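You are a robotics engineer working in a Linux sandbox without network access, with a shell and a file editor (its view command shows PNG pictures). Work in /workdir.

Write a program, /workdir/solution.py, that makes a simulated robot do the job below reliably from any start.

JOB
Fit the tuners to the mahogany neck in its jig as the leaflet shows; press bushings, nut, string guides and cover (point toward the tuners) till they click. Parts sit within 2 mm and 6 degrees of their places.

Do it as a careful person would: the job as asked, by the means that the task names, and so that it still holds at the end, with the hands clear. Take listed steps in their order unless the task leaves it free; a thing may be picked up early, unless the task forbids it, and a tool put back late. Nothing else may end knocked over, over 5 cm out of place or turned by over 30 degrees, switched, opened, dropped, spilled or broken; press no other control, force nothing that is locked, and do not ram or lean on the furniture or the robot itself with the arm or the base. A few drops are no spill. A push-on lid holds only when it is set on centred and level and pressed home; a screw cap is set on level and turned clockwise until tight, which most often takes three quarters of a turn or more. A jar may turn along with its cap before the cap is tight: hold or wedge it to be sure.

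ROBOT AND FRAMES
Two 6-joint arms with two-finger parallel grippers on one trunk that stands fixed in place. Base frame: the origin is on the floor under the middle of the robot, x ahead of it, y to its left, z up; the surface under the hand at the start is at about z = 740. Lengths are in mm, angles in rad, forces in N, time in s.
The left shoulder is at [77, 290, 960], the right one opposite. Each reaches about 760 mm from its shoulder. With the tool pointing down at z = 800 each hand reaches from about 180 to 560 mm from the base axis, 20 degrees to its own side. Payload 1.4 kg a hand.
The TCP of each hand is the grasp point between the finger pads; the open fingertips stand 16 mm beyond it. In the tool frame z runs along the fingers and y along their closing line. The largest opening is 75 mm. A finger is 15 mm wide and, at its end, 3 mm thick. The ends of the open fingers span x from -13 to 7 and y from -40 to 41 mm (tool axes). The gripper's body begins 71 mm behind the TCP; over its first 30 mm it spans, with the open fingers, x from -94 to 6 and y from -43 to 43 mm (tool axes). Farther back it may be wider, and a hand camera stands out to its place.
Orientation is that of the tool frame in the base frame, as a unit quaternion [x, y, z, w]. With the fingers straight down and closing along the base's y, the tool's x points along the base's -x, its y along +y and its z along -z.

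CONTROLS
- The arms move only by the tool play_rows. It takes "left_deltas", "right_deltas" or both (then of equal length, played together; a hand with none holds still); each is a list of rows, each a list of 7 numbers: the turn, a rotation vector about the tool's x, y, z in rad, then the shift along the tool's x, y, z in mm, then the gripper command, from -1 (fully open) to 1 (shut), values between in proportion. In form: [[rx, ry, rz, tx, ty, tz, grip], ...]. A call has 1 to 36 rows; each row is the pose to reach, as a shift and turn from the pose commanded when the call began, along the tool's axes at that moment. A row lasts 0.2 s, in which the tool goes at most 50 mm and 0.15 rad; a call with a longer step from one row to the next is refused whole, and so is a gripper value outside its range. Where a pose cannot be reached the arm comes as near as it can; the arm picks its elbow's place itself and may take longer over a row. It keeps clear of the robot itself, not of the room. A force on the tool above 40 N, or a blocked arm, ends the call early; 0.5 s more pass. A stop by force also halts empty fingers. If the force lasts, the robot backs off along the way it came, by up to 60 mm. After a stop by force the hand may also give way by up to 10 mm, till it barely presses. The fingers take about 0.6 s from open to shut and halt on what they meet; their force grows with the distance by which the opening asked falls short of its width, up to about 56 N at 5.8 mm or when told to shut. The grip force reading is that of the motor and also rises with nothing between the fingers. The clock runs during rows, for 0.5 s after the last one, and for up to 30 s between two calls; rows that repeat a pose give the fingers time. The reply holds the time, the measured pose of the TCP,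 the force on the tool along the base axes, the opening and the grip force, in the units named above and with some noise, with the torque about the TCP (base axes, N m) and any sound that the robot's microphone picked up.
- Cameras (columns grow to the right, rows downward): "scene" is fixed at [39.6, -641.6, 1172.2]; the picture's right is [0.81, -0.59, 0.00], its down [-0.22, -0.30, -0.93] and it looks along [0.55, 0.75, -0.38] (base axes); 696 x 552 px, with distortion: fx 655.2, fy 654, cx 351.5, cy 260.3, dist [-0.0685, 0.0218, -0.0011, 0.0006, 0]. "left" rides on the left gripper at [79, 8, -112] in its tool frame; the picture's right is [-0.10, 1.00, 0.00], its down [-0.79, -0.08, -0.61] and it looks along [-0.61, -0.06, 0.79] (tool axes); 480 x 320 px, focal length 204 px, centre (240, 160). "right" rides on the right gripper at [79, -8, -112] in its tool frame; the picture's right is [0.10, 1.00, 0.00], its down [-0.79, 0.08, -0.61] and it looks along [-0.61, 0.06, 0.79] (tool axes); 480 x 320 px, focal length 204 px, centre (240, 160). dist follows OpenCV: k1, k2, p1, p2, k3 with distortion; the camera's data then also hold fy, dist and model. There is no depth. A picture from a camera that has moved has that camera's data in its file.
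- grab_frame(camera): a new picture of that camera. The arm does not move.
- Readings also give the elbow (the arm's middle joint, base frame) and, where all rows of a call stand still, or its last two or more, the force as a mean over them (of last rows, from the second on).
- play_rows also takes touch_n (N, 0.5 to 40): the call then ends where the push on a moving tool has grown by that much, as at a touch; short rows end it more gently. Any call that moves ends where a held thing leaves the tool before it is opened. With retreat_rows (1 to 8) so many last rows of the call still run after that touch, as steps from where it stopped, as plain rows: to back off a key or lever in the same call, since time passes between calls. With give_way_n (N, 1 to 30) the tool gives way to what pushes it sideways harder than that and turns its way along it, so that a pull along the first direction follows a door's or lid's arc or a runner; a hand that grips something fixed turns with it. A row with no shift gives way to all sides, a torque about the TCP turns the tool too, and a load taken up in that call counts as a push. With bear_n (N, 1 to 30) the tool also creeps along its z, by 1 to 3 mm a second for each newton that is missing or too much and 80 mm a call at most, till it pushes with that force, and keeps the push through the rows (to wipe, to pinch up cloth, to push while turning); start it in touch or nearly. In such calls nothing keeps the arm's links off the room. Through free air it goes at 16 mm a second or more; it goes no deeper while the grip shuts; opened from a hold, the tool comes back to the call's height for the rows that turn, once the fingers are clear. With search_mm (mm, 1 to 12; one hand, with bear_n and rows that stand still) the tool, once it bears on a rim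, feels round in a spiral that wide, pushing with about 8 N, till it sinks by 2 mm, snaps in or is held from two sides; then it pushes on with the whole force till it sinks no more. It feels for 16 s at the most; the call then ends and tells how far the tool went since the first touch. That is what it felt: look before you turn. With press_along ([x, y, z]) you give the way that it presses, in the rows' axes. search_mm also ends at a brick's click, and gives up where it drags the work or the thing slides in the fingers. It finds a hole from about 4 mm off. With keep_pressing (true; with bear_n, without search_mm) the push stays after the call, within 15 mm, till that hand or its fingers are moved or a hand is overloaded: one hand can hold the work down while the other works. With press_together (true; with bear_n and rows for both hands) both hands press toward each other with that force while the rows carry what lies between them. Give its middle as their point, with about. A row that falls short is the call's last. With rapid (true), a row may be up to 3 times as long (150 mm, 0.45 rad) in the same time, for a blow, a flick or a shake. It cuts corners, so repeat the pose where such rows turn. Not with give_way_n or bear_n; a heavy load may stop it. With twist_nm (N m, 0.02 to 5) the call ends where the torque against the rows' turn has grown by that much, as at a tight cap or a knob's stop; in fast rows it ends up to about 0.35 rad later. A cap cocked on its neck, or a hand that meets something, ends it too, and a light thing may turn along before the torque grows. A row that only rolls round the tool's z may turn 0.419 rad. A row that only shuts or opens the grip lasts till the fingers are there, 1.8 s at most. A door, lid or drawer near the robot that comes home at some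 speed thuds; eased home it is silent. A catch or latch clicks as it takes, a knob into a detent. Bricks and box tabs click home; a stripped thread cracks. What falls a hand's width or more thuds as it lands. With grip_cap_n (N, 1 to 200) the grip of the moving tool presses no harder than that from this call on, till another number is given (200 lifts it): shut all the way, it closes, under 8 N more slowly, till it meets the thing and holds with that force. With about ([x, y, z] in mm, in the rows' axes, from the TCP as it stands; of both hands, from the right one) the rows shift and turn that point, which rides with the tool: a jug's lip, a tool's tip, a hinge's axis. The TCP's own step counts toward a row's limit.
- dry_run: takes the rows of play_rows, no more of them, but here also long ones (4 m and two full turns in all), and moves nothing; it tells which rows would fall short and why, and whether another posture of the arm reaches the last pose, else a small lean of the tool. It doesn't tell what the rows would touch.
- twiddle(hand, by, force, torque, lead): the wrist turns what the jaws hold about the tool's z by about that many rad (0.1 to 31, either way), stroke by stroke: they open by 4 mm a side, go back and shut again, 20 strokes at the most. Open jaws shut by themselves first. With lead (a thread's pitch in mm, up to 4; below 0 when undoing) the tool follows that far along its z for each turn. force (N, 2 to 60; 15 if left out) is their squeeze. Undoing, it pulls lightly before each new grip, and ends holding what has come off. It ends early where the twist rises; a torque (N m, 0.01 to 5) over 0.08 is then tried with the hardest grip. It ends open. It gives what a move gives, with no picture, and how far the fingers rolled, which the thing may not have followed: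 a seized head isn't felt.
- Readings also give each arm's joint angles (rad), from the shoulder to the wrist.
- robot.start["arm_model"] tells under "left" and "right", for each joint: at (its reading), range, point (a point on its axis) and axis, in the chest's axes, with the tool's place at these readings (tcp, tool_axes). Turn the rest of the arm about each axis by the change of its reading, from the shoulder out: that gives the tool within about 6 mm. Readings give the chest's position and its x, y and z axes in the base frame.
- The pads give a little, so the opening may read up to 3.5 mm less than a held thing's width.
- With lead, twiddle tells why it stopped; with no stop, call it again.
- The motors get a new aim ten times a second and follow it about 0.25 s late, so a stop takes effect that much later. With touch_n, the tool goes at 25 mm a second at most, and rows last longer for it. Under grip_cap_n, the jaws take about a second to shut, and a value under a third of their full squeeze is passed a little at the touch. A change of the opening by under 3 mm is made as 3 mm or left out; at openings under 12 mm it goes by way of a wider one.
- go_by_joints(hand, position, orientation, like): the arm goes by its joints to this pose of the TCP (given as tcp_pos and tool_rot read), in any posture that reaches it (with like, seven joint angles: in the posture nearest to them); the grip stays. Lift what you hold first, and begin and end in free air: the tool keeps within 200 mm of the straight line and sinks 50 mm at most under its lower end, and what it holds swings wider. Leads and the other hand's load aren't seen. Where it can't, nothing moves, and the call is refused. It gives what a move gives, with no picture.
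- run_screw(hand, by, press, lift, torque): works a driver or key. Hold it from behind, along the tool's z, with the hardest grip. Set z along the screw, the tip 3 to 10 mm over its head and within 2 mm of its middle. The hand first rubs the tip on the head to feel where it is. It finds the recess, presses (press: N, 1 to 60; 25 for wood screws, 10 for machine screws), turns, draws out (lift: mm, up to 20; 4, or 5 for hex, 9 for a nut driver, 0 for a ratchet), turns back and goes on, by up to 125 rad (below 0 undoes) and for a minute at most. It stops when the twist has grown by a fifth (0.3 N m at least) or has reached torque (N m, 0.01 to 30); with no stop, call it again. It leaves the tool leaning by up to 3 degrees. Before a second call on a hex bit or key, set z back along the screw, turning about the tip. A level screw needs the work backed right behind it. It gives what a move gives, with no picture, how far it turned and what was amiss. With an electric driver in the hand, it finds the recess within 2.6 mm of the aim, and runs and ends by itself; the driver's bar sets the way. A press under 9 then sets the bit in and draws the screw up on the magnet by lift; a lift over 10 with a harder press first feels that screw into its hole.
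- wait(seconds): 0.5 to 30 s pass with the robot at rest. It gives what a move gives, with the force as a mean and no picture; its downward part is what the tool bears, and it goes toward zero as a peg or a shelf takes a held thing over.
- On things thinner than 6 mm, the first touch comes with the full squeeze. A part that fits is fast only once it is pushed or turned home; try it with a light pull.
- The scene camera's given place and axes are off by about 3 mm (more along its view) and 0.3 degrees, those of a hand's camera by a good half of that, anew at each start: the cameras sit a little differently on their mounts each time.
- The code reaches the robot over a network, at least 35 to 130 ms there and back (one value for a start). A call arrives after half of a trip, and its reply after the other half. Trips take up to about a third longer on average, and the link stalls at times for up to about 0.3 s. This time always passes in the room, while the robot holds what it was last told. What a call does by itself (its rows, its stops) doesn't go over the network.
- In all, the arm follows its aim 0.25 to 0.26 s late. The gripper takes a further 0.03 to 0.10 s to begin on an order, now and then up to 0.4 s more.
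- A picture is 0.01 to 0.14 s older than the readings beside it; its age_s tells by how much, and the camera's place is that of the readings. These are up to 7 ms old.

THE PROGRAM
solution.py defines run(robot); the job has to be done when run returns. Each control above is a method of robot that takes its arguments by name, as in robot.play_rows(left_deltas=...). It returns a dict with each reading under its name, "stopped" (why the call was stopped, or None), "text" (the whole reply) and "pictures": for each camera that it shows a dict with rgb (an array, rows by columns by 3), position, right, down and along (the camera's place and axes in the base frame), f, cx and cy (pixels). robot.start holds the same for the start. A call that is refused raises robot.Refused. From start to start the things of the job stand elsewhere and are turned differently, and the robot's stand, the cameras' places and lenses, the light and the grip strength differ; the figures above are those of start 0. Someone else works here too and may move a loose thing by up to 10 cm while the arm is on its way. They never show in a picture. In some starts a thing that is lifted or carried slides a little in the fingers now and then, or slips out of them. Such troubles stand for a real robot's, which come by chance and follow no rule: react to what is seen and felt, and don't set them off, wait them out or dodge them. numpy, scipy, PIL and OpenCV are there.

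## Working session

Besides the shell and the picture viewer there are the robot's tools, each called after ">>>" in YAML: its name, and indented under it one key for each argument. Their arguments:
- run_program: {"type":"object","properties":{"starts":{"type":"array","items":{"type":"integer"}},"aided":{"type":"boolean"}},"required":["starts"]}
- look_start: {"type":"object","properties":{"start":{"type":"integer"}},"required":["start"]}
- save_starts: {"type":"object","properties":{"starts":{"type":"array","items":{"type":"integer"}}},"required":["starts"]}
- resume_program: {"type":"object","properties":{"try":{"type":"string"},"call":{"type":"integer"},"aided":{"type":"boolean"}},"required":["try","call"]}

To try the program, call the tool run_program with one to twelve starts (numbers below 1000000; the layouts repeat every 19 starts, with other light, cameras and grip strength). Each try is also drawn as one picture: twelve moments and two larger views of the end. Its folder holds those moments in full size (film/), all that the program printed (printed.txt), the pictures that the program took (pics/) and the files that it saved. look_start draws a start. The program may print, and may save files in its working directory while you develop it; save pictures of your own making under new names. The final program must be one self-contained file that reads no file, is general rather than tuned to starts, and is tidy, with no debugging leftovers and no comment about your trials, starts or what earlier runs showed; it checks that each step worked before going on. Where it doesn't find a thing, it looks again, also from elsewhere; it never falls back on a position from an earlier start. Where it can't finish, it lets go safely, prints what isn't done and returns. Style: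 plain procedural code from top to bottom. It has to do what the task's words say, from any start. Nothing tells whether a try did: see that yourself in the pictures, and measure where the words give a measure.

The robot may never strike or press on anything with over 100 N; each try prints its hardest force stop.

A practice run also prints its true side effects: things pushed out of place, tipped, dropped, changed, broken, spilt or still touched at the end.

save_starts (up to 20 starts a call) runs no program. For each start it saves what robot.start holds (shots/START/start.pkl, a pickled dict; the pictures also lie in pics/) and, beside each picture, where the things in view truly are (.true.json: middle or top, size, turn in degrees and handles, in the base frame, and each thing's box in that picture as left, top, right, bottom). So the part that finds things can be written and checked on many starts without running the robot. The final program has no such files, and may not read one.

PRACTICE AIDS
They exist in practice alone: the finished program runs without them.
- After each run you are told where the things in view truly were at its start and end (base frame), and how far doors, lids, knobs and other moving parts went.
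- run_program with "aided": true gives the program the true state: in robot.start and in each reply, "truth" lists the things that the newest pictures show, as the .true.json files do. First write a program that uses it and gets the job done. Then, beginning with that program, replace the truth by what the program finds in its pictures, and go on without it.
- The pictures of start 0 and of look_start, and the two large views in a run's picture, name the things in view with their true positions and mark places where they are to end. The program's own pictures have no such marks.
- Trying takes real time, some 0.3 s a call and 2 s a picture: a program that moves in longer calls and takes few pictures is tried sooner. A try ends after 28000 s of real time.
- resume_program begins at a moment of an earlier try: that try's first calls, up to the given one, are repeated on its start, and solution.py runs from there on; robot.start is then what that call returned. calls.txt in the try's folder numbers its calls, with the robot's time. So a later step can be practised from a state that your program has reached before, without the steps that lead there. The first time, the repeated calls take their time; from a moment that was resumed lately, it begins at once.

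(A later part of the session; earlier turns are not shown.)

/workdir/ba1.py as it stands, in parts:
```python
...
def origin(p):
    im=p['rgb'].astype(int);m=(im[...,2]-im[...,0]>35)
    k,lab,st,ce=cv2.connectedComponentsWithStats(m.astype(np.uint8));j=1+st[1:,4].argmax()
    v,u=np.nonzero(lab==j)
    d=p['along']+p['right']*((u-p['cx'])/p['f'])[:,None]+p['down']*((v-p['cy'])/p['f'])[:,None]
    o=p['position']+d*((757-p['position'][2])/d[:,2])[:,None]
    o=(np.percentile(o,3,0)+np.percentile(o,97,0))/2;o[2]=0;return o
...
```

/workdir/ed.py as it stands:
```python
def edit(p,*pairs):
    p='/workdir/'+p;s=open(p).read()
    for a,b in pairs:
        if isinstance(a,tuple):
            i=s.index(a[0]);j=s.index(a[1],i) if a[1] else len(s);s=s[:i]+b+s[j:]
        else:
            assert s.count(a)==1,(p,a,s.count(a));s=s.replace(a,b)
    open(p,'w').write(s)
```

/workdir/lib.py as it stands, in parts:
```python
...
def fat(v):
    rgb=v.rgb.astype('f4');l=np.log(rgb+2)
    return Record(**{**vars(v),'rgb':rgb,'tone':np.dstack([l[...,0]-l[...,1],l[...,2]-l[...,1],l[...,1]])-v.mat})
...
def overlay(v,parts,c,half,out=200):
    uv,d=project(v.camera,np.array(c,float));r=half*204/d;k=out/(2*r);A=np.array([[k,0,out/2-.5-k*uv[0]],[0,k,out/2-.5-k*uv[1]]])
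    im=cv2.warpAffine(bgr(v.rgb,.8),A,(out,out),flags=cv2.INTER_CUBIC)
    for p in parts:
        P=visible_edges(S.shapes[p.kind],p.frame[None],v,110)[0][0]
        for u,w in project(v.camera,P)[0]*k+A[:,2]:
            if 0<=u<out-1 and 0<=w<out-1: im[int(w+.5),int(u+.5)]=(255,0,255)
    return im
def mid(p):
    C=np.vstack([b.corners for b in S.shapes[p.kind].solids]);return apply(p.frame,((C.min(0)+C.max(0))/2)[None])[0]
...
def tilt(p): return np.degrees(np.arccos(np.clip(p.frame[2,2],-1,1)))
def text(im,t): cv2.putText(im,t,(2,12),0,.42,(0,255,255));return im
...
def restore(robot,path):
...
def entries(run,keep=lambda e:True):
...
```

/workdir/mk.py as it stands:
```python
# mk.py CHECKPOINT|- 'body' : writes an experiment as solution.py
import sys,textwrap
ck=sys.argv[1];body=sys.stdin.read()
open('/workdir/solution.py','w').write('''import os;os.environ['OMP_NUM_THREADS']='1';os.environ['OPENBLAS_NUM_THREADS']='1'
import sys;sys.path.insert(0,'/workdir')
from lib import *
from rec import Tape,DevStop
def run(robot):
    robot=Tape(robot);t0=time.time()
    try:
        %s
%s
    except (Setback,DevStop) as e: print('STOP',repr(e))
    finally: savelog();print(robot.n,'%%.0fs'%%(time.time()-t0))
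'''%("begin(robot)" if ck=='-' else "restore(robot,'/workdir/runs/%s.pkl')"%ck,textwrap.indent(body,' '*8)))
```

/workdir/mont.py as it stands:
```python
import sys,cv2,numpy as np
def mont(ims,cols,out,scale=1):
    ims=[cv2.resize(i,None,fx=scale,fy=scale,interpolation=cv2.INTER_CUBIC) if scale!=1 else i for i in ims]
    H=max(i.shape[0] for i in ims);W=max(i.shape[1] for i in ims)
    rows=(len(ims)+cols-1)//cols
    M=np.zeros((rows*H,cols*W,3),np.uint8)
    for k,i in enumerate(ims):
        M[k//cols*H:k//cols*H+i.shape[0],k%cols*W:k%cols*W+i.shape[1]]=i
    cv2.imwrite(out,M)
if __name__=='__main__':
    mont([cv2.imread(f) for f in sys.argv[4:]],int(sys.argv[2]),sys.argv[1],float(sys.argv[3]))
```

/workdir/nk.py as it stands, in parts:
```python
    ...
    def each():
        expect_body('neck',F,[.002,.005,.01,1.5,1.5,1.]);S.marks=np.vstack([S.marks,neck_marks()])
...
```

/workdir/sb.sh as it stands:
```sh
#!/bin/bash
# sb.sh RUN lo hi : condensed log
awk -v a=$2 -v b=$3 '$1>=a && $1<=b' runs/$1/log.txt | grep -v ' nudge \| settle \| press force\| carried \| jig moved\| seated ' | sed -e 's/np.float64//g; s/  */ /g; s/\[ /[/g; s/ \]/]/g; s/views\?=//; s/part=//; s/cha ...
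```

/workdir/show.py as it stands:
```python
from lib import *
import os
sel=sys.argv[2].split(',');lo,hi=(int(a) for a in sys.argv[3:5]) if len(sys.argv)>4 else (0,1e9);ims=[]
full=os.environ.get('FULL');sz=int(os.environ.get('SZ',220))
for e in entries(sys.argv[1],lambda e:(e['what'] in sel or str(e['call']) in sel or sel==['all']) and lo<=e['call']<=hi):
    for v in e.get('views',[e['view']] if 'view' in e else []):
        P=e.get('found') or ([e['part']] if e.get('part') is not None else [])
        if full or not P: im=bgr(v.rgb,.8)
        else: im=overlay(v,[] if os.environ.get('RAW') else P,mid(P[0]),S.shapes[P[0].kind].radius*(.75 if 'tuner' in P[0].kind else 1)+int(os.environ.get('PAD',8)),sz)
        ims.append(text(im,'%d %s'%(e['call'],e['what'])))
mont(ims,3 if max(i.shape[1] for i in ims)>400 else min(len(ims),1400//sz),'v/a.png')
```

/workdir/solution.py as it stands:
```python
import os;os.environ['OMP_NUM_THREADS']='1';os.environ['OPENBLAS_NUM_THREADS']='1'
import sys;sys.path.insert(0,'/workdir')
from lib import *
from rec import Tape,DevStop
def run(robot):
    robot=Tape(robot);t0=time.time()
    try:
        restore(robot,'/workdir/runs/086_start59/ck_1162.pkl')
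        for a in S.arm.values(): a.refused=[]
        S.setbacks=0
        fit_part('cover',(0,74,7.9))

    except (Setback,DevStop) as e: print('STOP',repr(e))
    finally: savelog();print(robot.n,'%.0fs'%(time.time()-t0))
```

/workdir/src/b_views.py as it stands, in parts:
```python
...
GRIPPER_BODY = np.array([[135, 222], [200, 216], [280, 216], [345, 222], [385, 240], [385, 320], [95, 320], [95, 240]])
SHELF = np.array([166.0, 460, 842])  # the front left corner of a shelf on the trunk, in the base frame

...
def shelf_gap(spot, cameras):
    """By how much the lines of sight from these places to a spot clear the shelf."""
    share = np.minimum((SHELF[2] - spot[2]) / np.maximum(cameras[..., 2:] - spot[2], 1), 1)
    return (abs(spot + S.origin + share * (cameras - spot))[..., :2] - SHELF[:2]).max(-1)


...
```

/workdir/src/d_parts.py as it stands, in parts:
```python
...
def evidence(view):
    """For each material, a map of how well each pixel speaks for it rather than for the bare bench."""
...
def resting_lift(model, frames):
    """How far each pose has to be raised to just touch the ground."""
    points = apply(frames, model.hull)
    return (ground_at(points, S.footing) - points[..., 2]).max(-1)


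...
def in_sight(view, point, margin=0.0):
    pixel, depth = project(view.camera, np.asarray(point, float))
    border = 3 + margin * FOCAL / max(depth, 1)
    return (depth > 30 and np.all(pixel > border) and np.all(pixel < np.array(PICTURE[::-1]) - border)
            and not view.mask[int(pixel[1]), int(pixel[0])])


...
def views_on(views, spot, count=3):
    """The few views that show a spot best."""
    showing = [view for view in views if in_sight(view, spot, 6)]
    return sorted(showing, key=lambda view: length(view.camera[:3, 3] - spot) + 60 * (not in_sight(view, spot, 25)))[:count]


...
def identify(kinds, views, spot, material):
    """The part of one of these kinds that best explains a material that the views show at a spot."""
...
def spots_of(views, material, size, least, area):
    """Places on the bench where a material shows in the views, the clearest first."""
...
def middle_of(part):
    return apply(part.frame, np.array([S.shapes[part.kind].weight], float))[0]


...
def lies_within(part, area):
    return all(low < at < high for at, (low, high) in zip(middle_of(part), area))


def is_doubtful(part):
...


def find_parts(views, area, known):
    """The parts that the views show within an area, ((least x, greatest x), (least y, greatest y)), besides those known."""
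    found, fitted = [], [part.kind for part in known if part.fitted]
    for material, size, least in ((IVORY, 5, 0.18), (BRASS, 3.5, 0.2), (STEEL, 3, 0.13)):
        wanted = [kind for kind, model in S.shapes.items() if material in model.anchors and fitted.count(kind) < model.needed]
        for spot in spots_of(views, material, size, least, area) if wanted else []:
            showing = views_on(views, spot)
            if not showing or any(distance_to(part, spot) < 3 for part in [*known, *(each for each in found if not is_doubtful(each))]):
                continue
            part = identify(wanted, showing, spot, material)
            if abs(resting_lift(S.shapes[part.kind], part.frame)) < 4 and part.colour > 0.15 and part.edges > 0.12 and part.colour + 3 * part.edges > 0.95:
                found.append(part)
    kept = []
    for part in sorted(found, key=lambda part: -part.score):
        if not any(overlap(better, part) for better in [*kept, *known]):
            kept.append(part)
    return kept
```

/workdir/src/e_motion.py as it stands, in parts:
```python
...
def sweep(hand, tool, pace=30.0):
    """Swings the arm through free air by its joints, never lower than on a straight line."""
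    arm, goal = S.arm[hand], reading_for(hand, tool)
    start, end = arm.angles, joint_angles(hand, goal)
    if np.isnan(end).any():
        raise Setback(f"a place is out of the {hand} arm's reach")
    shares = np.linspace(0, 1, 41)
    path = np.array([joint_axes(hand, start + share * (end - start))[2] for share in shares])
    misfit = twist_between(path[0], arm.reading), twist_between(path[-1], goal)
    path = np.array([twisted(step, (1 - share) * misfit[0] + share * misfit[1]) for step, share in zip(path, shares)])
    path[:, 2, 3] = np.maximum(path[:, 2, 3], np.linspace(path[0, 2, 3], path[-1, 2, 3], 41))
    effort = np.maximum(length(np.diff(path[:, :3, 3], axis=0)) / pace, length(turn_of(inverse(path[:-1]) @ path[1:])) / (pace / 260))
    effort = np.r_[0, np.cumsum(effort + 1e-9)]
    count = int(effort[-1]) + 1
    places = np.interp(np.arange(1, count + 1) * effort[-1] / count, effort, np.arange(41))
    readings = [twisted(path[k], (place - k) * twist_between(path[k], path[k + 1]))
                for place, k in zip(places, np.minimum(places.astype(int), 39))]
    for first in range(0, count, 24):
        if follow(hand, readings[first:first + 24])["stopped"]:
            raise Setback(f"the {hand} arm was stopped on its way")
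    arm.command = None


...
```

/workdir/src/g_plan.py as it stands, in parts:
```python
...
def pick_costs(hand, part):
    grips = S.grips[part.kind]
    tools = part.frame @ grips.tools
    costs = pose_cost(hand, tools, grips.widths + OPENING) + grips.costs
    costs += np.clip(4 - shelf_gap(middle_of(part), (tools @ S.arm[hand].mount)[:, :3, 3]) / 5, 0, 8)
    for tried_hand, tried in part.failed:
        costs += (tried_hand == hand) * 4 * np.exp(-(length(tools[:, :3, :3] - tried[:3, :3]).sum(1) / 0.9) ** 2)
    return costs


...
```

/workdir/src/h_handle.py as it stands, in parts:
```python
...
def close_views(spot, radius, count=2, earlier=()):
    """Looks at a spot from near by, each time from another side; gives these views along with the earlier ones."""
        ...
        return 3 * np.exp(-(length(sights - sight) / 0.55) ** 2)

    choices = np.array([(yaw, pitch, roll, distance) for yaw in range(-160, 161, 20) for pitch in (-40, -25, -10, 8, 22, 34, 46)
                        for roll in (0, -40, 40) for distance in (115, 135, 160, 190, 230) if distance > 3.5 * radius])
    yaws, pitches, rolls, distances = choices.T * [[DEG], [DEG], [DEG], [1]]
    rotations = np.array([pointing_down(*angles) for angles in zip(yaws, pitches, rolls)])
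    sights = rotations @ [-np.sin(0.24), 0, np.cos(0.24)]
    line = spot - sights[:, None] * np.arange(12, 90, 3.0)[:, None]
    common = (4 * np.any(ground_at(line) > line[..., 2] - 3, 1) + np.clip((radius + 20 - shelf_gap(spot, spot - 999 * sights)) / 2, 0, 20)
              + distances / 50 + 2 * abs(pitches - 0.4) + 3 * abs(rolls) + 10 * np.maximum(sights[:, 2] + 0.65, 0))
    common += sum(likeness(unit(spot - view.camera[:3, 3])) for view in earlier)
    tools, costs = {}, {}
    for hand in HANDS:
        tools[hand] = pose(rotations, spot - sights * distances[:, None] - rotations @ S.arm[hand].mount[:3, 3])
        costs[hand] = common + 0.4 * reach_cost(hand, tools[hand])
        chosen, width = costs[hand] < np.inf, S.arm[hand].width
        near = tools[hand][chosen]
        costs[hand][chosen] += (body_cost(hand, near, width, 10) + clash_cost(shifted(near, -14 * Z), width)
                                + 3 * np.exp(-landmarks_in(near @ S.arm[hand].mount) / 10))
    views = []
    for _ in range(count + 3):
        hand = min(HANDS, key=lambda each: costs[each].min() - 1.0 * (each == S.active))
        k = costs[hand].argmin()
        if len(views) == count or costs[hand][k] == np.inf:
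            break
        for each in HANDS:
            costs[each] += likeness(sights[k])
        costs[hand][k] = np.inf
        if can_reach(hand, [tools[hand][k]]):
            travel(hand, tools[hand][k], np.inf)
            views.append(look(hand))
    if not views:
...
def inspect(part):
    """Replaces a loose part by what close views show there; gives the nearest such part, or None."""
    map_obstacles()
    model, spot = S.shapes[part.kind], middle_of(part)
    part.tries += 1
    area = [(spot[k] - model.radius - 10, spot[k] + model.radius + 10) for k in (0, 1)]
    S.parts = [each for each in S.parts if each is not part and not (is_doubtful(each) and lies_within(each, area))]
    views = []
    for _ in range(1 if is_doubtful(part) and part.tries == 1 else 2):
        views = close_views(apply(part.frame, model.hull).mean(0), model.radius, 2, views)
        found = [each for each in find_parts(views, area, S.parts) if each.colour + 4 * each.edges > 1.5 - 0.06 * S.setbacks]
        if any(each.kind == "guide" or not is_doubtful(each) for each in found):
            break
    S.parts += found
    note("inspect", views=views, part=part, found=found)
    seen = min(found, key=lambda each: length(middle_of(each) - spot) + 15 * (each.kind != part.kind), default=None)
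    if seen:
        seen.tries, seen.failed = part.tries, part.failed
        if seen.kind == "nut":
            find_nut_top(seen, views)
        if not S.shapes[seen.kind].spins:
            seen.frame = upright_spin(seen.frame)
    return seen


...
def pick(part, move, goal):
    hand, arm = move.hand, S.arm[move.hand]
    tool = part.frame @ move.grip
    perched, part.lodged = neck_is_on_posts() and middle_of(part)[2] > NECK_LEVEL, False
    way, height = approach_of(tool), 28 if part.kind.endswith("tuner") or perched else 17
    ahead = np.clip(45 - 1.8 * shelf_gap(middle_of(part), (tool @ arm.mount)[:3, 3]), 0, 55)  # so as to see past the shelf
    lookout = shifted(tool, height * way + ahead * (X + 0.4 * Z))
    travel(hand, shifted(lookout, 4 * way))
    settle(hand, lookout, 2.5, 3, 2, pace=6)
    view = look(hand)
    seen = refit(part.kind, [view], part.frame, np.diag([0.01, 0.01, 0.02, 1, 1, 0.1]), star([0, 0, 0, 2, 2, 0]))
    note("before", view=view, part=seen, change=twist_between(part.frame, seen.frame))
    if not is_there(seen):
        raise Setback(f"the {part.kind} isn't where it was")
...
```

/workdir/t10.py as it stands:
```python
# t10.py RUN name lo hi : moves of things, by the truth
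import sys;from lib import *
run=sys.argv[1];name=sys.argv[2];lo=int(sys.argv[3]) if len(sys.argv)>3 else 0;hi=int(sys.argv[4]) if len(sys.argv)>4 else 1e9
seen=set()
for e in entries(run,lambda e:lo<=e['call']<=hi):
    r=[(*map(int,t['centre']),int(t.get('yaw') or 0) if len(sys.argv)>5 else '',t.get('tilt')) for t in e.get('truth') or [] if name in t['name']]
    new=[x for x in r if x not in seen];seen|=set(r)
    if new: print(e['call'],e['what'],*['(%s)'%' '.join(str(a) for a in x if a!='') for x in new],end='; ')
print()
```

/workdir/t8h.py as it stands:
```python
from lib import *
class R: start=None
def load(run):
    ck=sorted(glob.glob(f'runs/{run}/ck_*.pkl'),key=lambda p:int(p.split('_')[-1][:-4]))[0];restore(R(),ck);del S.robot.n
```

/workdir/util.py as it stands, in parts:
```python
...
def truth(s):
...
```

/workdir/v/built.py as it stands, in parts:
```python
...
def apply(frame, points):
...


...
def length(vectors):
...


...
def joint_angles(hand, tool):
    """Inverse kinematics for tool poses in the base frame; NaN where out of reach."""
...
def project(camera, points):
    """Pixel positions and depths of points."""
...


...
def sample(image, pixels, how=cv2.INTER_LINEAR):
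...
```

```bash
cd /workdir && python - <<'E'
from t8h import *
for run in ('086_start59','086_start114','086_start115','086_start121','086_start123','086_start124','086_start126','086_start129','080_start118'):
    load(run)
    e=next(iter(entries(run,lambda e:e['what']=='survey')))
    out=[]
    for v in e['views']:
        v=fat(v)
        for y in (-250,0,250,420):
            xs=np.arange(-260,-175,1.)
            P=np.c_[xs,0*xs+y,0*xs+740]
            px,d=project(v.camera,P)
            if not all(in_sight(v,p) for p in P[[35,-1]]) or length(v.camera[:3,3]-P[50])>330: continue
            t=sample(v.tone,px);g=length(t[:,:2])<0.12
            k=np.nonzero(~g)[0]
            if len(k) and g[-1]: out.append((y,int(xs[k[-1]]),int(v.camera[0,3])))
    print(run,S.origin.round(),out)
E
```

```text
086_start59 [ 352. -170.    0.] []
086_start114 [496. -15.   0.] [(0, -213, -190), (0, -213, -179), (0, -212, -189), (0, -212, -181)]
086_start115 [397.  34.   0.] [(0, -212, -179), (0, -212, -166), (0, -212, -192), (0, -212, -174)]
086_start121 [ 432. -118.    0.] [(0, -212, -193), (0, -213, -182), (250, -212, -187), (0, -212, -178), (0, -212, -188)]
086_start123 [535. -70.   0.] [(0, -212, -193), (0, -212, -215), (0, -211, -189), (0, -212, -207)]
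086_start124 [440. -15.   0.] [(0, -213, -185), (0, -212, -173), (0, -212, -189), (0, -212, -178)]
086_start126 [547. -16.   0.] [(0, -213, -191), (0, -212, -210), (0, -212, -191), (0, -212, -207)]
086_start129 [ 395. -168.    0.] [(0, -213, -190), (250, -212, -181), (0, -212, -174)]
080_start118 [392. -17.   0.] [(0, -213, -186), (0, -214, -171), (0, -212, -184), (0, -212, -171)]
```

```bash
cd /workdir && python - <<'E'
from ed import edit
edit('src/b_views.py',('SHELF = np.array([166.0, 460, 842])','SHELF = np.array([174.0, 460, 842])'))
edit('src/h_handle.py',('radius + 20 - shelf_gap','radius + 14 - shelf_gap'),('np.clip(45 - 1.8 * shelf_gap','np.clip(32 - 1.8 * shelf_gap'))
edit('src/g_plan.py',('np.clip(4 - shelf_gap(','np.clip(2.5 - shelf_gap('))
E
grep -n "setback" runs/086_start126/log.txt | cut -c1-100; ./sb.sh 086_start126 180 420 220 | grep -v "tap\|sink" | cut -c1-220 | head -50; grep -i "stopped\|blocked" runs/086_start126/log.txt | cut -c1-250 | head
```

```text
29:114 setback trouble=the far tuner has slid in the fingers
395:427 setback trouble=the right arm was stopped on its way
512:693 setback trouble=the right arm was stopped on its way
520:892 setback trouble=the right arm was stopped on its way
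1174:1561 setback trouble=the bushing won't go into its place
1234:1631 setback trouble=the bushing has slid in the fingers
183 held m297/31 <far tuner [21.8 -37.2 773.] t0 c0.06 e0.59> ch=[0.1 0.1 -0.6 -0.1 -0.3 -0.2]
210 measure m370/90,m217/101 <far tuner [21.3 -38.4 759.6] t0 c0.72 e0.53> off=[0.1 0.1 -0.2 0.2 -0.1 -0.1]
210 checkpoint name=a tuner
218 inspect m192/140,m170/60 <far tuner [126.6 -150.7 748.2] t37 c0.88 e0.33> found=<far tuner [127.8 -150.3 747.8] t26 c0.82 e0.44>
220 plan right width=5.80 direct=False cost=12.54
227 before m43/19 <far tuner [128.2 -150.8 747.8] t26 c0.92 e0.44> ch=[-0.2 -0.3 0.8 0.4 -0.6 -0.]
265 shut miss=[-0.1 0.6 0.2 0.8 0.3 -0.1] width=4.60
273 held m35/0 <far tuner [-17.5 -178.3 762.4] t14 c0.35 e0.41> ch=[-0.2 0.8 -2.6 -0.3 0.2 -1.6]
276 aside off=[-0.3 0.3 -0.3 0.6 -0.3 0.3] <far tuner [-17.7 -179.6 752.5] t14 c0.00 e0.00>
287 inspect m359/85,m359/148 <far tuner [-17.1 -179.9 752.8] t14 c0.00 e1.00> found=<far tuner [-16.7 -179.8 749.1] t0 c0.76 e0.50>
289 plan right width=5.80 direct=True cost=2.92
294 before m225/0 <far tuner [-16. -178.8 749.1] t0 c0.60 e0.40> ch=[0.1 -0.3 -0.4 0.6 1.1 0.]
302 shut miss=[-0. -0.1 -0.1 -0.4 1.4 -0.8] width=7.60
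309 held m204/23 <far tuner [19.9 1.5 771.2] t1 c0.19 e0.53> ch=[0.2 0.8 2.7 -0.1 0.1 0.4]
327 measure m302/74,m247/116 <far tuner [21. 1.9 759.7] t1 c0.81 e0.48> off=[-0.9 0.1 0.8 -0. 0.1 0.]
327 checkpoint name=a tuner
338 inspect m200/21,m312/93 <far tuner [-110.6 -188. 749.3] t0 c0.83 e0.49> found=<far tuner [-110.5 -188. 749.2] t0 c0.80 e0.50>
340 plan right width=5.80 direct=True cost=3.70
345 before m276/0 <far tuner [-110. -187.4 749.2] t0 c0.70 e0.55> ch=[-0.1 0.2 -0. 0.5 0.6 0.]
352 shut miss=[0.2 0.1 0.2 0.9 0.3 -1.] width=7.60
360 held m213/22 <far tuner [19.8 42.1 771.3] t0 c0.28 e0.52> ch=[0.2 0. -0.6 -0. -0.2 0.1]
416 measure m291/99,m276/131 <far tuner [21.3 42. 759.8] t0 c0.82 e0.50> off=[-0.2 -0.1 -0.5 0.2 0.3 0.1]
416 checkpoint name=a tuner
427   >> play_rows stopped in row 14 (right hand): the arm was blocked; the commanded pose is now the measured one
427 setback trouble=the right arm was stopped on its way
693   >> play_rows stopped in row 14 (right hand): the arm was blocked; the commanded pose is now the measured one
693 setback trouble=the right arm was stopped on its way
892   >> play_rows stopped in row 14 (right hand): the arm was blocked; the commanded pose is now the measured one
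892 setback trouble=the right arm was stopped on its way
```

```bash
cd /workdir && ./sb.sh 086_start126 416 1000 250 | grep -v "tap\|sink" | cut -c1-250 | head -40; sed -n '417,428p;688,694p' runs/086_start126/calls.txt; cat rec.py | head -50; python t10.py 086_start126 "side tuner" 416 900 | cut -c1-600
```

```text
416 measure m291/99,m276/131 <far tuner [21.3 42. 759.8] t0 c0.82 e0.50> off=[-0.2 -0.1 -0.5 0.2 0.3 0.1]
416 checkpoint name=a tuner
427 >> play_rows stopped in row 14 (right hand): the arm was blocked; the commanded pose is now the measured one
427 setback the right arm was stopped on its way
448 measure m241/77,m404/91 <near tuner [-23.3 -38. 757.9] t14 c-0.50 e0.13> off=[-1. 14.3 2.3 -2.4 0.1 -1.8]
457 inspect m165/26,m252/81 <near tuner [-61.4 -273.5 749.2] t0 c0.86 e0.46> found=<near tuner [-61.6 -273.1 749.5] t0 c0.80 e0.49>
459 plan right width=5.80 direct=True cost=1.37
465 before m40/0 <near tuner [-62.3 -273.3 749.5] t0 c0.79 e0.55> ch=[-0.4 -0.1 0.5 -0.7 -0.2 0.]
469 shut miss=[-0.3 0.2 -0.1 -0.5 0.3 0.6] width=4.50
476 held m379/14 <near tuner [-21.1 -39.1 771.5] t1 c0.84 e0.58> ch=[0.5 -0.7 -0.3 -0.2 -0.2 -0.4]
491 measure m431/56,m232/55 <near tuner [-20.6 -38.5 759.6] t1 c0.82 e0.52> off=[-0.6 -0.9 -0.8 0.2 -0.3 -0.1]
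491 checkpoint name=a tuner
501 inspect m155/9,m218/36 <near tuner [-132.5 -244.4 749.8] t16 c0.77 e0.44> found=<near tuner [-132.3 -245.3 748.9] t16 c0.84 e0.54>
503 plan right width=5.80 direct=True cost=2.43
508 before m128/0 <near tuner [-132.1 -245.4 748.9] t16 c0.89 e0.56> ch=[0.3 -0.1 0.4 0.2 -0. 0.]
514 shut miss=[0.4 -0.1 0. -0.1 -0.3 -0.7] width=4.80
521 held m309/21 <near tuner [-19.6 1.7 771.6] t1 c0.80 e0.53> ch=[0.3 -0.6 -1.8 0. -0.2 -0.5]
539 measure m417/66,m225/56 <near tuner [-21.1 1.8 759.9] t1 c0.81 e0.54> off=[-0.3 -1.1 1.1 -0.2 -0. 0.2]
539 checkpoint name=a tuner
550 inspect m227/3,m110/0 <cover [-129.9 358. 749.2] t0 c0.97 e0.64> found=<cover [-130.1 358.3 749.8] t0 c0.98 e0.70>
560 inspect m253/49,m94/6 <nut [-117.2 417.6 751.9] t85 c0.93 e0.56> found=<nut [-118.5 427. 752.1] t90 c1.03 e0.67>
560 slots lead=-0.19
683 recount m113/113,m177/177,m148/148,m175/121,m197/90,m259/46,m403/108,m344/85,m158/40,m287/165,m281/199,m224/24,m352/0,m258/12,m114/16,m14/6,m390/33,m235/50,m63/7,m191/143,m187/138,m91/74,m102/85 found=<near tuner [127. -218.5 748.9] t0 c0.79 e0.3
693 >> play_rows stopped in row 14 (right hand): the arm was blocked; the commanded pose is now the measured one
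693 setback the right arm was stopped on its way
711 measure m278/98,m263/52 <near tuner [-23.1 40.5 758.1] t13 c-0.49 e0.13> off=[-3.6 12.4 -1.8 -2.2 -1.3 -1.6]
721 inspect m221/3,m109/0 <cover [-129.5 358.5 749.2] t0 c0.94 e0.60> found=<cover [-130.1 358.5 749.8] t0 c0.97 e0.62>,<guide [-158.3 371.1 743.] t78 c0.81 e0.40>
731 inspect m257/52,m89/5 <nut [-118.1 427. 751.7] t90 c0.97 e0.49> found=<nut [-117.5 417.5 752.] t90 c1.04 e0.67>
731 slots lead=0.15
880 recount m182/96,m213/138,m250/195,m199/154,m218/124,m206/64,m267/31,m332/62,m240/45,m213/35,m326/112,m285/110,m324/4,m294/0,m214/10,m169/15,m52/1,m97/21,m259/30,m22/0,m228/47,m64/7,m93/55,m166/116,m85/72,m263/199,m118/102,m215/108 found=<cover [-
892 >> play_rows stopped in row 14 (right hand): the arm was blocked; the commanded pose is now the measured one
892 setback the right arm was stopped on its way
912 measure m281/103,m327/73 <near tuner [-23.4 40.6 757.9] t15 c-0.52 e0.15> off=[-2.6 14.7 -2.4 -2.6 -1.2 -1.8]
921 inspect m224/2,m109/0 <cover [-129.5 358.4 749.2] t0 c0.97 e0.55> found=<cover [-130.1 358.1 749.7] t0 c0.96 e0.67>
931 inspect m267/59,m87/6 <nut [-117.7 426.8 752.2] t82 c0.97 e0.60> found=<nut [-117.6 417.5 752.2] t90 c1.05 e0.67>
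931 slots lead=0.19
417 561.1 s play_rows
418 566.4 s play_rows
419 566.6 s dry_run
420 571.0 s play_rows
421 572.7 s play_rows
422 574.3 s wait
423 575.1 s play_rows
424 576.8 s wait
425 577.1 s grab_frame
426 577.2 s dry_run
427 581.2 s play_rows
428 582.0 s play_rows
688 920.5 s wait
689 921.6 s play_rows
690 923.3 s wait
691 923.4 s grab_frame
692 923.6 s dry_run
693 927.5 s play_rows
694 928.6 s play_rows
# development: a stand-in for the robot that counts calls and keeps the truth
class DevStop(BaseException): pass
class Tape:
    def __init__(s,robot):
        s.r=robot;s.start=robot.start;s.Refused=robot.Refused;s.n=0;s.made=0;s.limit=3400;s.truth=robot.start.get('truth')
    def __getattr__(s,name):
        f=getattr(s.r,name)
        def g(**k):
            s.n+=1;s.made+=1
            if s.made>s.limit: raise DevStop
            r=f(**k)
            if r.get('truth'): s.truth=r['truth']
            x=[l for l in r['text'].split('\n') if l and not l.startswith(('left_','right_','chest','time_s','left joints','right joints','head pan','truth','pictures'))]
            x=[l for l in x if not (l.startswith('stops so far'))]
            if name=='grab_frame': x=[l for l in x if 'heard' in l]
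            if x and 'every row is in reach' not in x[0]:
                with open('log.txt','a') as o: print(s.n,'  >>',name,' | '.join(x)[:400],file=o)
            return r
        return g
416 measure (578 21 777 0) (578 -59 777 0) (578 -19 777 0) (390 -263 762 16) (488 -277 767 0) (673 -221 767 0); 469 shut (487 -277 767 0); 476 held (506 -60 789 0); 481 tap (507 -59 780 1); 482 sink (507 -59 778 2); 491 measure (506 -59 777 0); 514 shut (391 -263 762 15); 521 held (507 -19 790 1); 524 tap (508 -17 783 1); 529 tap (507 -20 778 2); 539 measure (506 -20 777 0); 
```

```bash
cd /workdir && python mk.py 086_start126/ck_416 <<'E'
import lib
for a in S.arm.values(): a.refused=[]
old=lib.follow
def follow2(hand,readings,**o):
    a=S.arm[hand];q0=a.angles.copy()
    r=old(hand,readings,**o)
    if r['stopped']:
        q=joint_angles(hand,np.array(readings))
        for k,(x,t) in enumerate(zip(q,readings)): print(k+1,x.round(2),t[:3,3].round(),(t@a.mount)[:3,3].round())
        print('from',q0.round(2),'now',a.angles.round(2),a.reading[:3,3].round(),a.force, r['text'][:200])
    return r
lib.follow=follow2
part=min(S.parts,key=lambda p:length(middle_of(p)[:2]-[127,-218]))
inspect(part)
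E
```

```text
(no output)
```

>>> resume_program:
  try: "runs/086_start126"
  call: 416
  aided: true

```text
start 126: the program ran to its end; ended at 607 s after 25 calls; force stops 0; side effects: none; picture: runs/090_start126/film.png
truly, at the start (base frame, mm): mahogany neck middle [665.0, 224.0, 777.0], turned -90.0 degrees; bass side tuner middle [446.0, -208.0, 767.0], turned -90.0 degrees; bass side tuner middle [524.0, -192.0, 767.0], turned 110.0 degrees; bass side tuner middle [672.0, -152.0, 765.0], turned 37.0 degrees; treble side tuner middle [390.0, -263.0, 762.0], turned 78.0 degrees; treble side tuner middle [488.0, -277.0, 767.0], turned -41.0 degrees; treble side tuner middle [673.0, -221.0, 767.0], turned -41.0 degrees; tuner bushing middle [400.0, 191.0, 753.0], turned -18.0 degrees; tuner bushing middle [417.0, 253.0, 753.0], turned 31.0 degrees; tuner bushing middle [431.0, 2.0, 753.0], turned 59.0 degrees; tuner bushing middle [412.0, 31.0, 753.0], turned -90.0 degrees; tuner bushing middle [376.0, 153.0, 744.0], turned 12.0 degrees; tuner bushing middle [382.0, 241.0, 746.0], turned 76.0 degrees; bone nut middle [424.0, 404.0, 751.0], turned -8.0 degrees; truss rod cover middle [412.0, 339.0, 754.0], turned -90.0 degrees; string guide middle [444.0, 81.0, 744.0], turned -159.0 degrees
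truly, at the end (base frame, mm): mahogany neck middle [665.0, 224.0, 777.0], turned -90.0 degrees; bass side tuner middle [578.0, 21.0, 777.0], turned -89.0 degrees; bass side tuner middle [578.0, -59.0, 777.0], turned -89.0 degrees; bass side tuner middle [578.0, -19.0, 777.0], turned -88.0 degrees; treble side tuner middle [390.0, -263.0, 762.0], turned 78.0 degrees; treble side tuner middle [488.0, -277.0, 767.0], turned -41.0 degrees; treble side tuner middle [673.0, -221.0, 767.0], turned -41.0 degrees; tuner bushing middle [400.0, 191.0, 753.0], turned -18.0 degrees; tuner bushing middle [417.0, 253.0, 753.0], turned 31.0 degrees; tuner bushing middle [431.0, 2.0, 753.0], turned 59.0 degrees; tuner bushing middle [412.0, 31.0, 753.0], turned -90.0 degrees; tuner bushing middle [376.0, 153.0, 744.0], turned 12.0 degrees; tuner bushing middle [382.0, 241.0, 746.0], turned 76.0 degrees; bone nut middle [424.0, 404.0, 751.0], turned -8.0 degrees; truss rod cover middle [412.0, 339.0, 754.0], turned -90.0 degrees; string guide middle [444.0, 81.0, 744.0], turned -159.0 degrees
1 [ 0.09  1.08  0.84  0.6   1.41 -0.25] [ 665. -227.  837.] [ 548. -284.  880.]
2 [ 0.09  0.98  1.06  0.39  1.4  -0.25] [ 665. -227.  838.] [ 545. -284.  870.]
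3 [ 0.09  0.91  1.24  0.19  1.4  -0.25] [ 665. -227.  839.] [ 542. -284.  860.]
4 [ 0.09  0.87  1.38  0.01  1.4  -0.25] [ 665. -227.  840.] [ 541. -285.  850.]
from [ 0.09  1.31  0.35  0.95  1.41 -0.25] now [ 0.09  0.81  1.4  -0.02  1.4  -0.25] [ 670. -226.  872.] [-4.3 -0.8  0.3] time_s: 581.9
left_tcp_pos: [248.7, 503.9, 927.2]
left_tool_rot: [-0.277, 0.961, -0.002, 0.02]
left_ft_force: [-0.1, -0.2, 0.6]
left_moment: [-0.01, -0.01, 0.02]
left_grip_width: 20.0
left_finger_forc
441 25s
```

```bash
cd /workdir && python - <<'E'
from ed import edit
edit('src/e_motion.py',
('''    effort = np.r_[0, np.cumsum(effort + 1e-9)]
''','''    effort = np.r_[0, np.cumsum(np.maximum(effort, abs(end - start).max() / 40 / 0.12) + 1e-9)]
'''))
edit('src/h_handle.py',
('''    S.parts = [each for each in S.parts if each is not part and not (is_doubtful(each) and lies_within(each, area))]
    views = []
    for _ in range(1 if is_doubtful(part) and part.tries == 1 else 2):
        views = close_views(apply(part.frame, model.hull).mean(0), model.radius, 2, views)
''','''    views = []
    for _ in range(1 if is_doubtful(part) and part.tries == 1 else 2):
        views = close_views(apply(part.frame, model.hull).mean(0), model.radius, 2, views)
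        S.parts = [each for each in S.parts if each is not part and not (is_doubtful(each) and lies_within(each, area))]
'''))
E
grep -n "setback" runs/086_start123/log.txt | cut -c1-100; awk '/checkpoint name=the nut/{f=1} f' runs/086_start123/log.txt | head -1;  ./sb.sh 086_start123 1450 2250 200 | sed -n '/checkpoint name=the nut/,/checkpoint name=the cover/p' | grep -v "tap\|sink\|press " | cut -c1-200 | head -50
```

```text
838:847 setback trouble=the bushing isn't where it was
1055:1117 setback trouble=the bushing has slid in the fingers
1355:1357 setback trouble=the cover isn't in the fingers as it should be
1388:1671 setback trouble=the cover isn't in the fingers as it should be
1396:1902 setback trouble=no loose cover is in sight
1330 checkpoint name=the nut
```

```bash
cd /workdir && ./sb.sh 086_start123 1330 2150 200 | sed -n '/checkpoint name=the nut/,/checkpoint name=the cover/p' | grep -v "tap\|sink\|press " | cut -c1-200 | head -50; python t10.py 086_start123 cover 1330 2150; FULL=1 python show.py 086_start123 before,held 1330 1700
```

```text
1330 checkpoint name=the nut
1340 inspect m184/39,m92/36 <cover [-102.9 349.4 747.5] t37 c0.97 e0.63> found=<cover [-102.5 349.4 746.9] t37 c0.94 e0.68>
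1342 plan left width=18.00 direct=False cost=11.83
1347 before m218/42 <cover [-102.6 349. 746.9] t37 c0.48 e0.63> ch=[0. 0.1 -0.1 -0.1 -0.4 0.]
1357 shut miss=[1.9 0.5 0.1 5.1 3.7 5.2] width=1.90
1357 lost width=1.90 at=[-96.2 351.8 773.8]
1357 setback the cover isn't in the fingers as it should be
1389 recount m318/122,m306/203,m290/237,m205/90 found=
1400 measure m67/26,m194/87 <cover [0.8 75.5 780.6] t9 c-0.78 e0.17> off=[0.7 8.9 -3.9 0.1 -0.4 2.1]
1422 inspect m220/37,m106/53,m140/58,m141/90 <cover [-102.5 349.4 746.9] t37 c0.94 e0.68> found=
1442 recount m358/119,m312/194,m294/234,m258/98 found=<cover [-99.9 347.5 743.2] t29 c0.89 e0.61>
1462 inspect m154/27,m93/41,m234/163,m136/62 <cover [-99.9 347.5 743.2] t29 c0.89 e0.61> found=
1482 recount m360/117,m316/200,m295/236,m256/98 found=<cover [-98.4 346.5 742.4] t26 c0.90 e0.41>
1502 inspect m166/31,m95/41,m161/68,m150/65 <cover [-98.4 346.5 742.4] t26 c0.90 e0.41> found=
1522 recount m366/115,m308/191,m295/235,m250/87 found=
1649 recount m3/0,m0/0,m0/0,m101/100,m167/113,m328/204,m296/118,m263/88,m141/122,m159/159,m128/73,m321/89,m165/32,m99/15,m32/0,m13/0,m356/54,m128/82,m168/32,m175/61,m163/38,m279/105,m244/78,m220/65 fo
1659 inspect m159/35,m93/36 <cover [-99.2 347.3 742.1] t28 c0.91 e0.64> found=<cover [-99.3 347.6 742.2] t29 c0.66 e0.64>
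1661 plan left width=18.00 direct=False cost=16.70
1667 before m119/53 <cover [-99.6 347.6 742.2] t29 c0.62 e0.75> ch=[-0.1 -0.1 0. -0.3 0. -0.]
1671 shut miss=[-0.8 0.4 -0. 0.7 -0.9 2.6] width=0.00
1671 lost width=0.00 at=[-91.6 355.7 765.]
1671 setback the cover isn't in the fingers as it should be
1707 recount m363/119,m323/201,m293/238,m248/92,m264/110 found=<cover [-101.4 339.7 744.8] t18 c0.29 e0.34>,<guide [-163.1 231.2 755.7] t180 c0.95 e0.43>
1718 measure m77/32,m216/101 <cover [0.5 75.2 781.2] t10 c-0.75 e0.19> off=[3.4 9.2 -2.4 -0.4 -0.6 2.7]
1728 inspect m167/39,m101/44 <cover [-101.4 339.7 744.8] t18 c0.29 e0.34> found=<guide [-97.9 340.7 741.5] t73 c0.94 e0.18>
1741 inspect m74/15,m45/0 <cover [248.4 -75.7 753.1] t64 c0.58 e0.21> found=<guide [230. -67.1 741.5] t73 c0.91 e0.17>
1892 recount m251/88,m273/35,m140/38,m112/16,m50/0,m59/10,m60/60,m209/22,m299/74,m10/0,m31/0,m66/50,m61/61,m104/104,m159/127,m174/75,m297/99,m290/69,m199/54,m202/109,m302/221,m171/37,m162/25,m144/48,m
1902 inspect m164/41,m119/51 <cover [-99.8 324.5 748.2] t41 c0.35 e0.32> found=<guide [-96.7 340.8 752.5] t118 c0.84 e0.23>
1902 setback no loose cover is in sight
1922 measure m212/102,m116/18 <cover [3.3 75.5 780.] t4 c-0.87 e0.23> off=[3.2 1.8 -1.2 2.5 -0.3 1.5]
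2075 recount m55/15,m16/16,m36/36,m232/186,m231/94,m331/115,m292/87,m147/91,m218/166,m145/59,m234/63,m115/10,m72/0,m33/0,m28/0,m35/17,m330/23,m265/50,m204/97,m168/30,m181/66,m293/123,m259/88,m201/35,m
2087 inspect m168/53,m127/76 <cover [-91.4 330.7 749.1] t180 c0.24 e0.32> found=<cover [-94.3 336.8 749.] t180 c0.63 e0.47>
2089 plan left width=21.30 direct=False cost=20.48
2094 before m65/0 <cover [-92.1 336.4 749.] t180 c0.16 e0.49> ch=[0. -0.3 0.3 2.2 -0.4 0.1]
2102 shut miss=[-0.2 -1.1 -0.5 1.2 -2. 0.2] width=20.70
2109 held m130/78 <cover [-132.8 329.9 773.3] t98 c0.43 e0.69> ch=[0.5 0.2 -0.3 -0.2 0.6 0.3]
2111 aside off=[-0.2 -0. -0.1 0.4 -0.2 -0.7] <cover [-133.5 329.7 760.6] t98 c0.00 e0.00>
2123 inspect m232/61,m100/38 <cover [-133.1 329.6 759.9] t98 c0.00 e1.00> found=<cover [-130.7 328.8 749.5] t0 c0.80 e0.75>
2125 plan left width=18.00 direct=True cost=8.61
2130 before m218/78 <cover [-130.8 328.8 749.6] t0 c0.59 e0.75> ch=[0. 0. 0.4 -0.1 0. 0.]
2136 shut miss=[0. 0.2 0. 0.2 -0.4 0.4] width=16.70
2144 held m111/3 <cover [0.8 75.6 792.] t1 c0.77 e0.77> ch=[0.4 -0. -0.1 -0.2 0.2 0.5]
1330 checkpoint (441 280 751 38); 1357 shut (445 283 751 84); 1369 jig (442 281 746 29); 1671 shut (446 268 745 180); 2102 shut (448 266 745 180); 2109 held (408 257 774 98); 2111 aside (408 257 761 98); 2123 inspect (409 261 754 0); 2136 shut (409 259 754 7); 2144 held (542 7 796 6); 
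```

View /workdir/v/a.png

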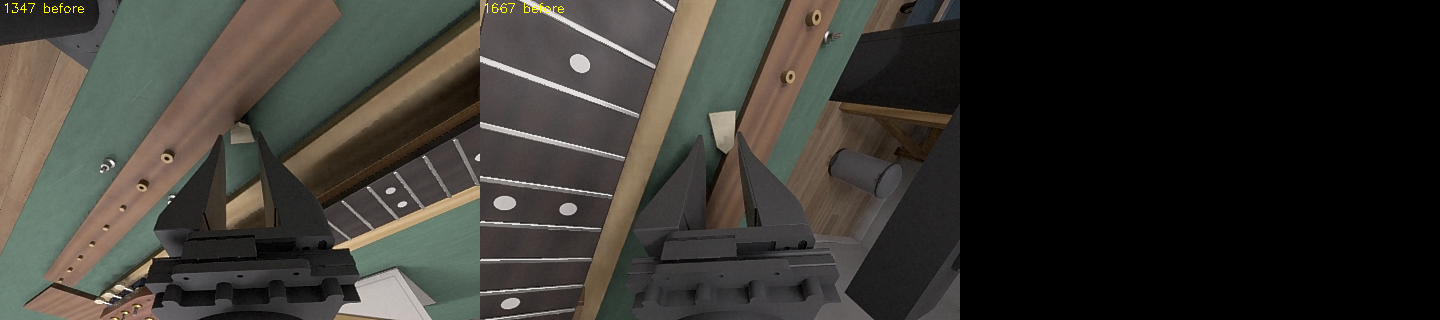

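```bash
cd /workdir && cat > t93.py <<'E'
from t8h import *
restore(R(),'runs/086_start123/ck_1330.pkl')
S.parts=[p for p in S.parts if p.kind!='cover']
ims=[]
for e in entries('086_start123',lambda e:e['what']=='inspect' and e['call'] in(1422,1462,1728,1902)):
    vs=[fat(v) for v in e['views']];m=mid(e['part'])
    area=[(m[k]-30,m[k]+30) for k in (0,1)]
    sp=spots_of(vs,IVORY,5,0.1,area)
    print(e['call'],m,sp)
    s=sp[0] if len(sp) else m
    q=identify(['cover'],views_on(vs,s),s,IVORY);print('  ',mid(q),tilt(q),q.colour,q.edges,resting_lift(S.shapes['cover'],q.frame))
    for v in vs:
        ims.append(text(overlay(v,[q],m,35,200),str(e['call'])))
        px=project(v.camera,mid(q))[0].astype(int);print('     tone',v.tone[px[1],px[0]],v.rgb[px[1],px[0]],evidence(v)[IVORY][px[1],px[0]])
mont(ims,6,'v/a.png')
E
python t93.py
```

```text
1422 [-100.99  348.14  751.  ] [[-91.99 345.14 746.  ]]
   [-98.32 348.97 746.41] 28.47806109883113 0.6668733095182989 0.6127218906735343 4.735175664411599
     tone [ 0.33 -0.06 -0.12] [91. 81. 67.] 0.5595498
     tone [0.35 0.01 0.47] [142. 128. 111.] 1.0
     tone [ 0.33 -0.04  0.37] [133. 121. 101.] 1.0
     tone [ 0.32 -0.02  0.51] [163. 151. 127.] 1.0
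1462 [-98.54 349.44 747.07] [[-92.54 346.44 746.  ]]
   [-98.1  349.27 746.09] 28.383419032959413 0.7234434069219555 0.677727269062596 5.11744288471391
     tone [ 0.31 -0.06  0.  ] [93. 85. 70.] 0.7305088
     tone [0.34 0.   0.65] [153. 141. 121.] 1.0
     tone [ 0.33 -0.02  0.49] [144. 131. 111.] 1.0
     tone [ 0.32 -0.04  0.36] [127. 116.  97.] 1.0
1728 [-100.52  339.99  749.28] [[-91.52 320.49 746.  ]]
   [-90.91 329.57 744.46] 179.90862598367292 0.2086090082472836 0.20480343684560054 0.007266608850954981
     tone [ 0.32  0.18 -1.4 ] [21. 19. 20.] -0.0752843
     tone [ 0.33  0.2  -0.77] [39. 36. 38.] -0.69616705
1902 [-97.96 325.76 752.17] [[-91.96 319.76 746.  ]
 [-99.46 348.26 746.  ]]
   [-91.07 325.87 744.4 ] 179.92534196236818 0.23027278070011595 0.1858868538562675 0.06852683050794894
     tone [ 0.27  0.13 -1.3 ] [21. 20. 20.] 0.21554863
     tone [ 0.31 -0.02 -1.01] [32. 30. 25.] 0.32000017
```

View /workdir/v/a.png

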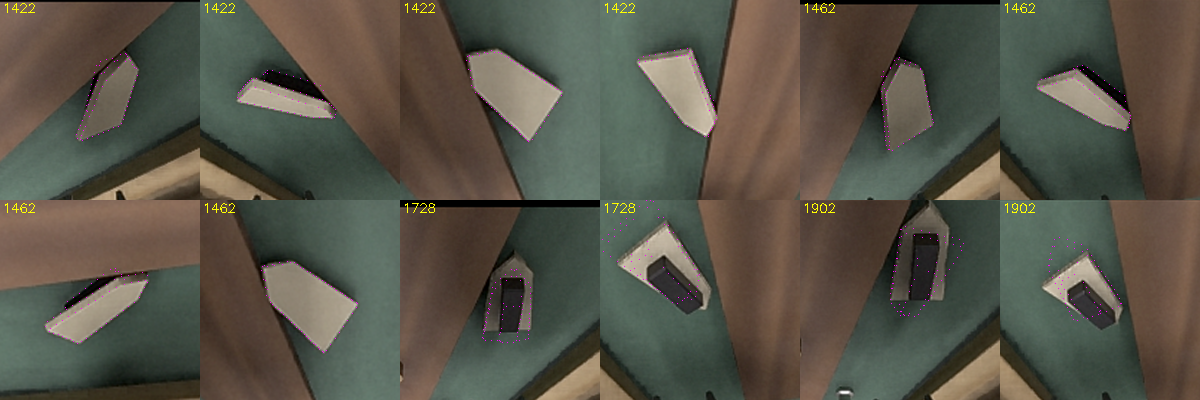

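```bash
cd /workdir && python - <<'E'
from ed import edit
edit('src/d_parts.py',
('''            if abs(resting_lift(S.shapes[part.kind], part.frame)) < 4 and part.colour > 0.15 and part.edges > 0.12 and part.colour + 3 * part.edges > 0.95:
''','''            if part.kind == "cover" and part.colour > 0.1 and part.edges < 0.4:  # upside down, its ivory shows far from its middle
                part = max(part, identify(["cover"], showing, middle_of(part), material), key=lambda each: each.score)
            rests = abs(resting_lift(S.shapes[part.kind], part.frame)) < (4 if part.edges < 0.45 else 9)
            if rests and part.colour > 0.15 and part.edges > 0.12 and part.colour + 3 * part.edges > 0.95:
'''))
E
python - <<'E'
from t8h import *
restore(R(),'runs/086_start123/ck_1330.pkl')
S.parts=[p for p in S.parts if p.kind!='cover']
for e in entries('086_start123',lambda e:e['what'] in('inspect','recount') and e['call'] in(1389,1422,1462,1522,1707,1728,1902)):
    vs=[fat(v) for v in e['views']];m=[-98,340]
    area=[(m[k]-35,m[k]+35) for k in (0,1)]
    print(e['call'],[(q.kind,mid(q).round(),round(tilt(q)),round(q.colour,2),round(q.edges,2)) for q in find_parts(vs,area,S.parts)])
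E
sed -n '/^1347 before/,/^1357 setback/p' runs/086_start123/log.txt | cut -c1-150 | grep -v nudge; sed -n '/^1667 before/,/^1671 setback/p' runs/086_start123/log.txt | cut -c1-150| grep -v nudge
```

```text
1389 [('cover', array([-99., 349., 747.]), 29, np.float64(0.88), np.float64(0.59))]
1422 [('cover', array([-98., 349., 746.]), 29, np.float64(0.67), np.float64(0.61))]
1462 [('cover', array([-98., 349., 746.]), 28, np.float64(0.72), np.float64(0.68))]
1522 [('cover', array([-98., 349., 747.]), 29, np.float64(0.88), np.float64(0.62))]
1707 [('cover', array([-94., 336., 745.]), 180, np.float64(0.41), np.float64(0.53))]
1728 [('cover', array([-94., 336., 745.]), 180, np.float64(0.67), np.float64(0.58))]
1902 [('cover', array([-94., 336., 745.]), 180, np.float64(0.68), np.float64(0.53))]
1347 before view=m218/42 part=<cover [-102.6  349.   746.9] t37 c0.48 e0.63> change=[ 0.   0.1 -0.1 -0.1 -0.4  0. ]
1347 settle miss=[ 0.8 -0.7 -6.3] across=1.50 q3=1.63 swing=0.14
1348 settle miss=[ 0.1 -0.7 -0.1] across=1.50 q3=1.63 swing=0.21
1348 settle miss=[ 0.1 -0.7 -0.1] across=1.50 q3=1.63 swing=0.21
1348 settle miss=[ 0.1 -0.7 -6.1] across=1.30 q3=1.63 swing=0.21
1349 settle miss=[ 0.2  0.2 -0.4] across=1.30 q3=1.64 swing=-0.03
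1349 settle miss=[ 0.2  0.2 -0.4] across=1.30 q3=1.64 swing=-0.03
1349 settle miss=[ 0.1  0.2 -4.4] across=1.70 q3=1.64 swing=-0.03
1350 settle miss=[0.9 0.4 0.9] across=1.70 q3=1.64 swing=-0.30
1351 settle miss=[0.1 0.5 0.9] across=1.70 q3=1.64 swing=-0.15
1352 settle miss=[-0.3  0.3  1.7] across=1.70 q3=1.64 swing=-0.15
1352 settle miss=[-0.3  0.4  5.7] across=1.30 q3=1.64 swing=-0.15
1353 settle miss=[-0.1  0.6  0.7] across=1.30 q3=1.62 swing=-0.06
1353 settle miss=[-0.1  0.6  0.7] across=1.30 q3=1.62 swing=-0.06
1353 settle miss=[-0.1  0.6 -3.3] across=1.70 q3=1.62 swing=-0.06
1354 settle miss=[-0.9 -0.2 -1.1] across=1.70 q3=1.61 swing=-0.01
1355 settle miss=[-0.2  0.1  1. ] across=1.70 q3=1.61 swing=-0.15
1356 settle miss=[-1.4  0.2  0.5] across=1.70 q3=1.61 swing=-0.15
1357 shut miss=[1.9 0.5 0.1 5.1 3.7 5.2] width=1.90
1357 lost width=1.90 at=[-96.2 351.8 773.8]
1357 setback trouble=the cover isn't in the fingers as it should be
1667 before view=m119/53 part=<cover [-99.6 347.6 742.2] t29 c0.62 e0.75> change=[-0.1 -0.1  0.  -0.3  0.  -0. ]
1667 settle miss=[-6.3 -2.3 -6.1] across=1.50 q3=1.43 swing=0.11
1668 settle miss=[-0.7 -1.2 -0. ] across=1.50 q3=1.45 swing=0.17
1668 settle miss=[-0.7 -1.2 -0. ] across=1.50 q3=1.45 swing=0.17
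1668 settle miss=[-3.1 -2.8 -5.3] across=1.30 q3=1.45 swing=0.17
1669 settle miss=[1.2 0.4 0.8] across=1.30 q3=1.48 swing=0.25
1669 settle miss=[1.2 0.4 0.8] across=1.30 q3=1.48 swing=0.25
1669 settle miss=[-0.4 -0.6 -2.7] across=1.70 q3=1.48 swing=0.25
1670 settle miss=[-1.2 -0.8 -0.8] across=1.70 q3=1.49 swing=0.20
1670 settle miss=[-1.2 -0.8 -0.8] across=1.70 q3=1.49 swing=0.20
1671 shut miss=[-0.8  0.4 -0.   0.7 -0.9  2.6] width=0.00
1671 lost width=0.00 at=[-91.6 355.7 765. ]
1671 setback trouble=the cover isn't in the fingers as it should be
```

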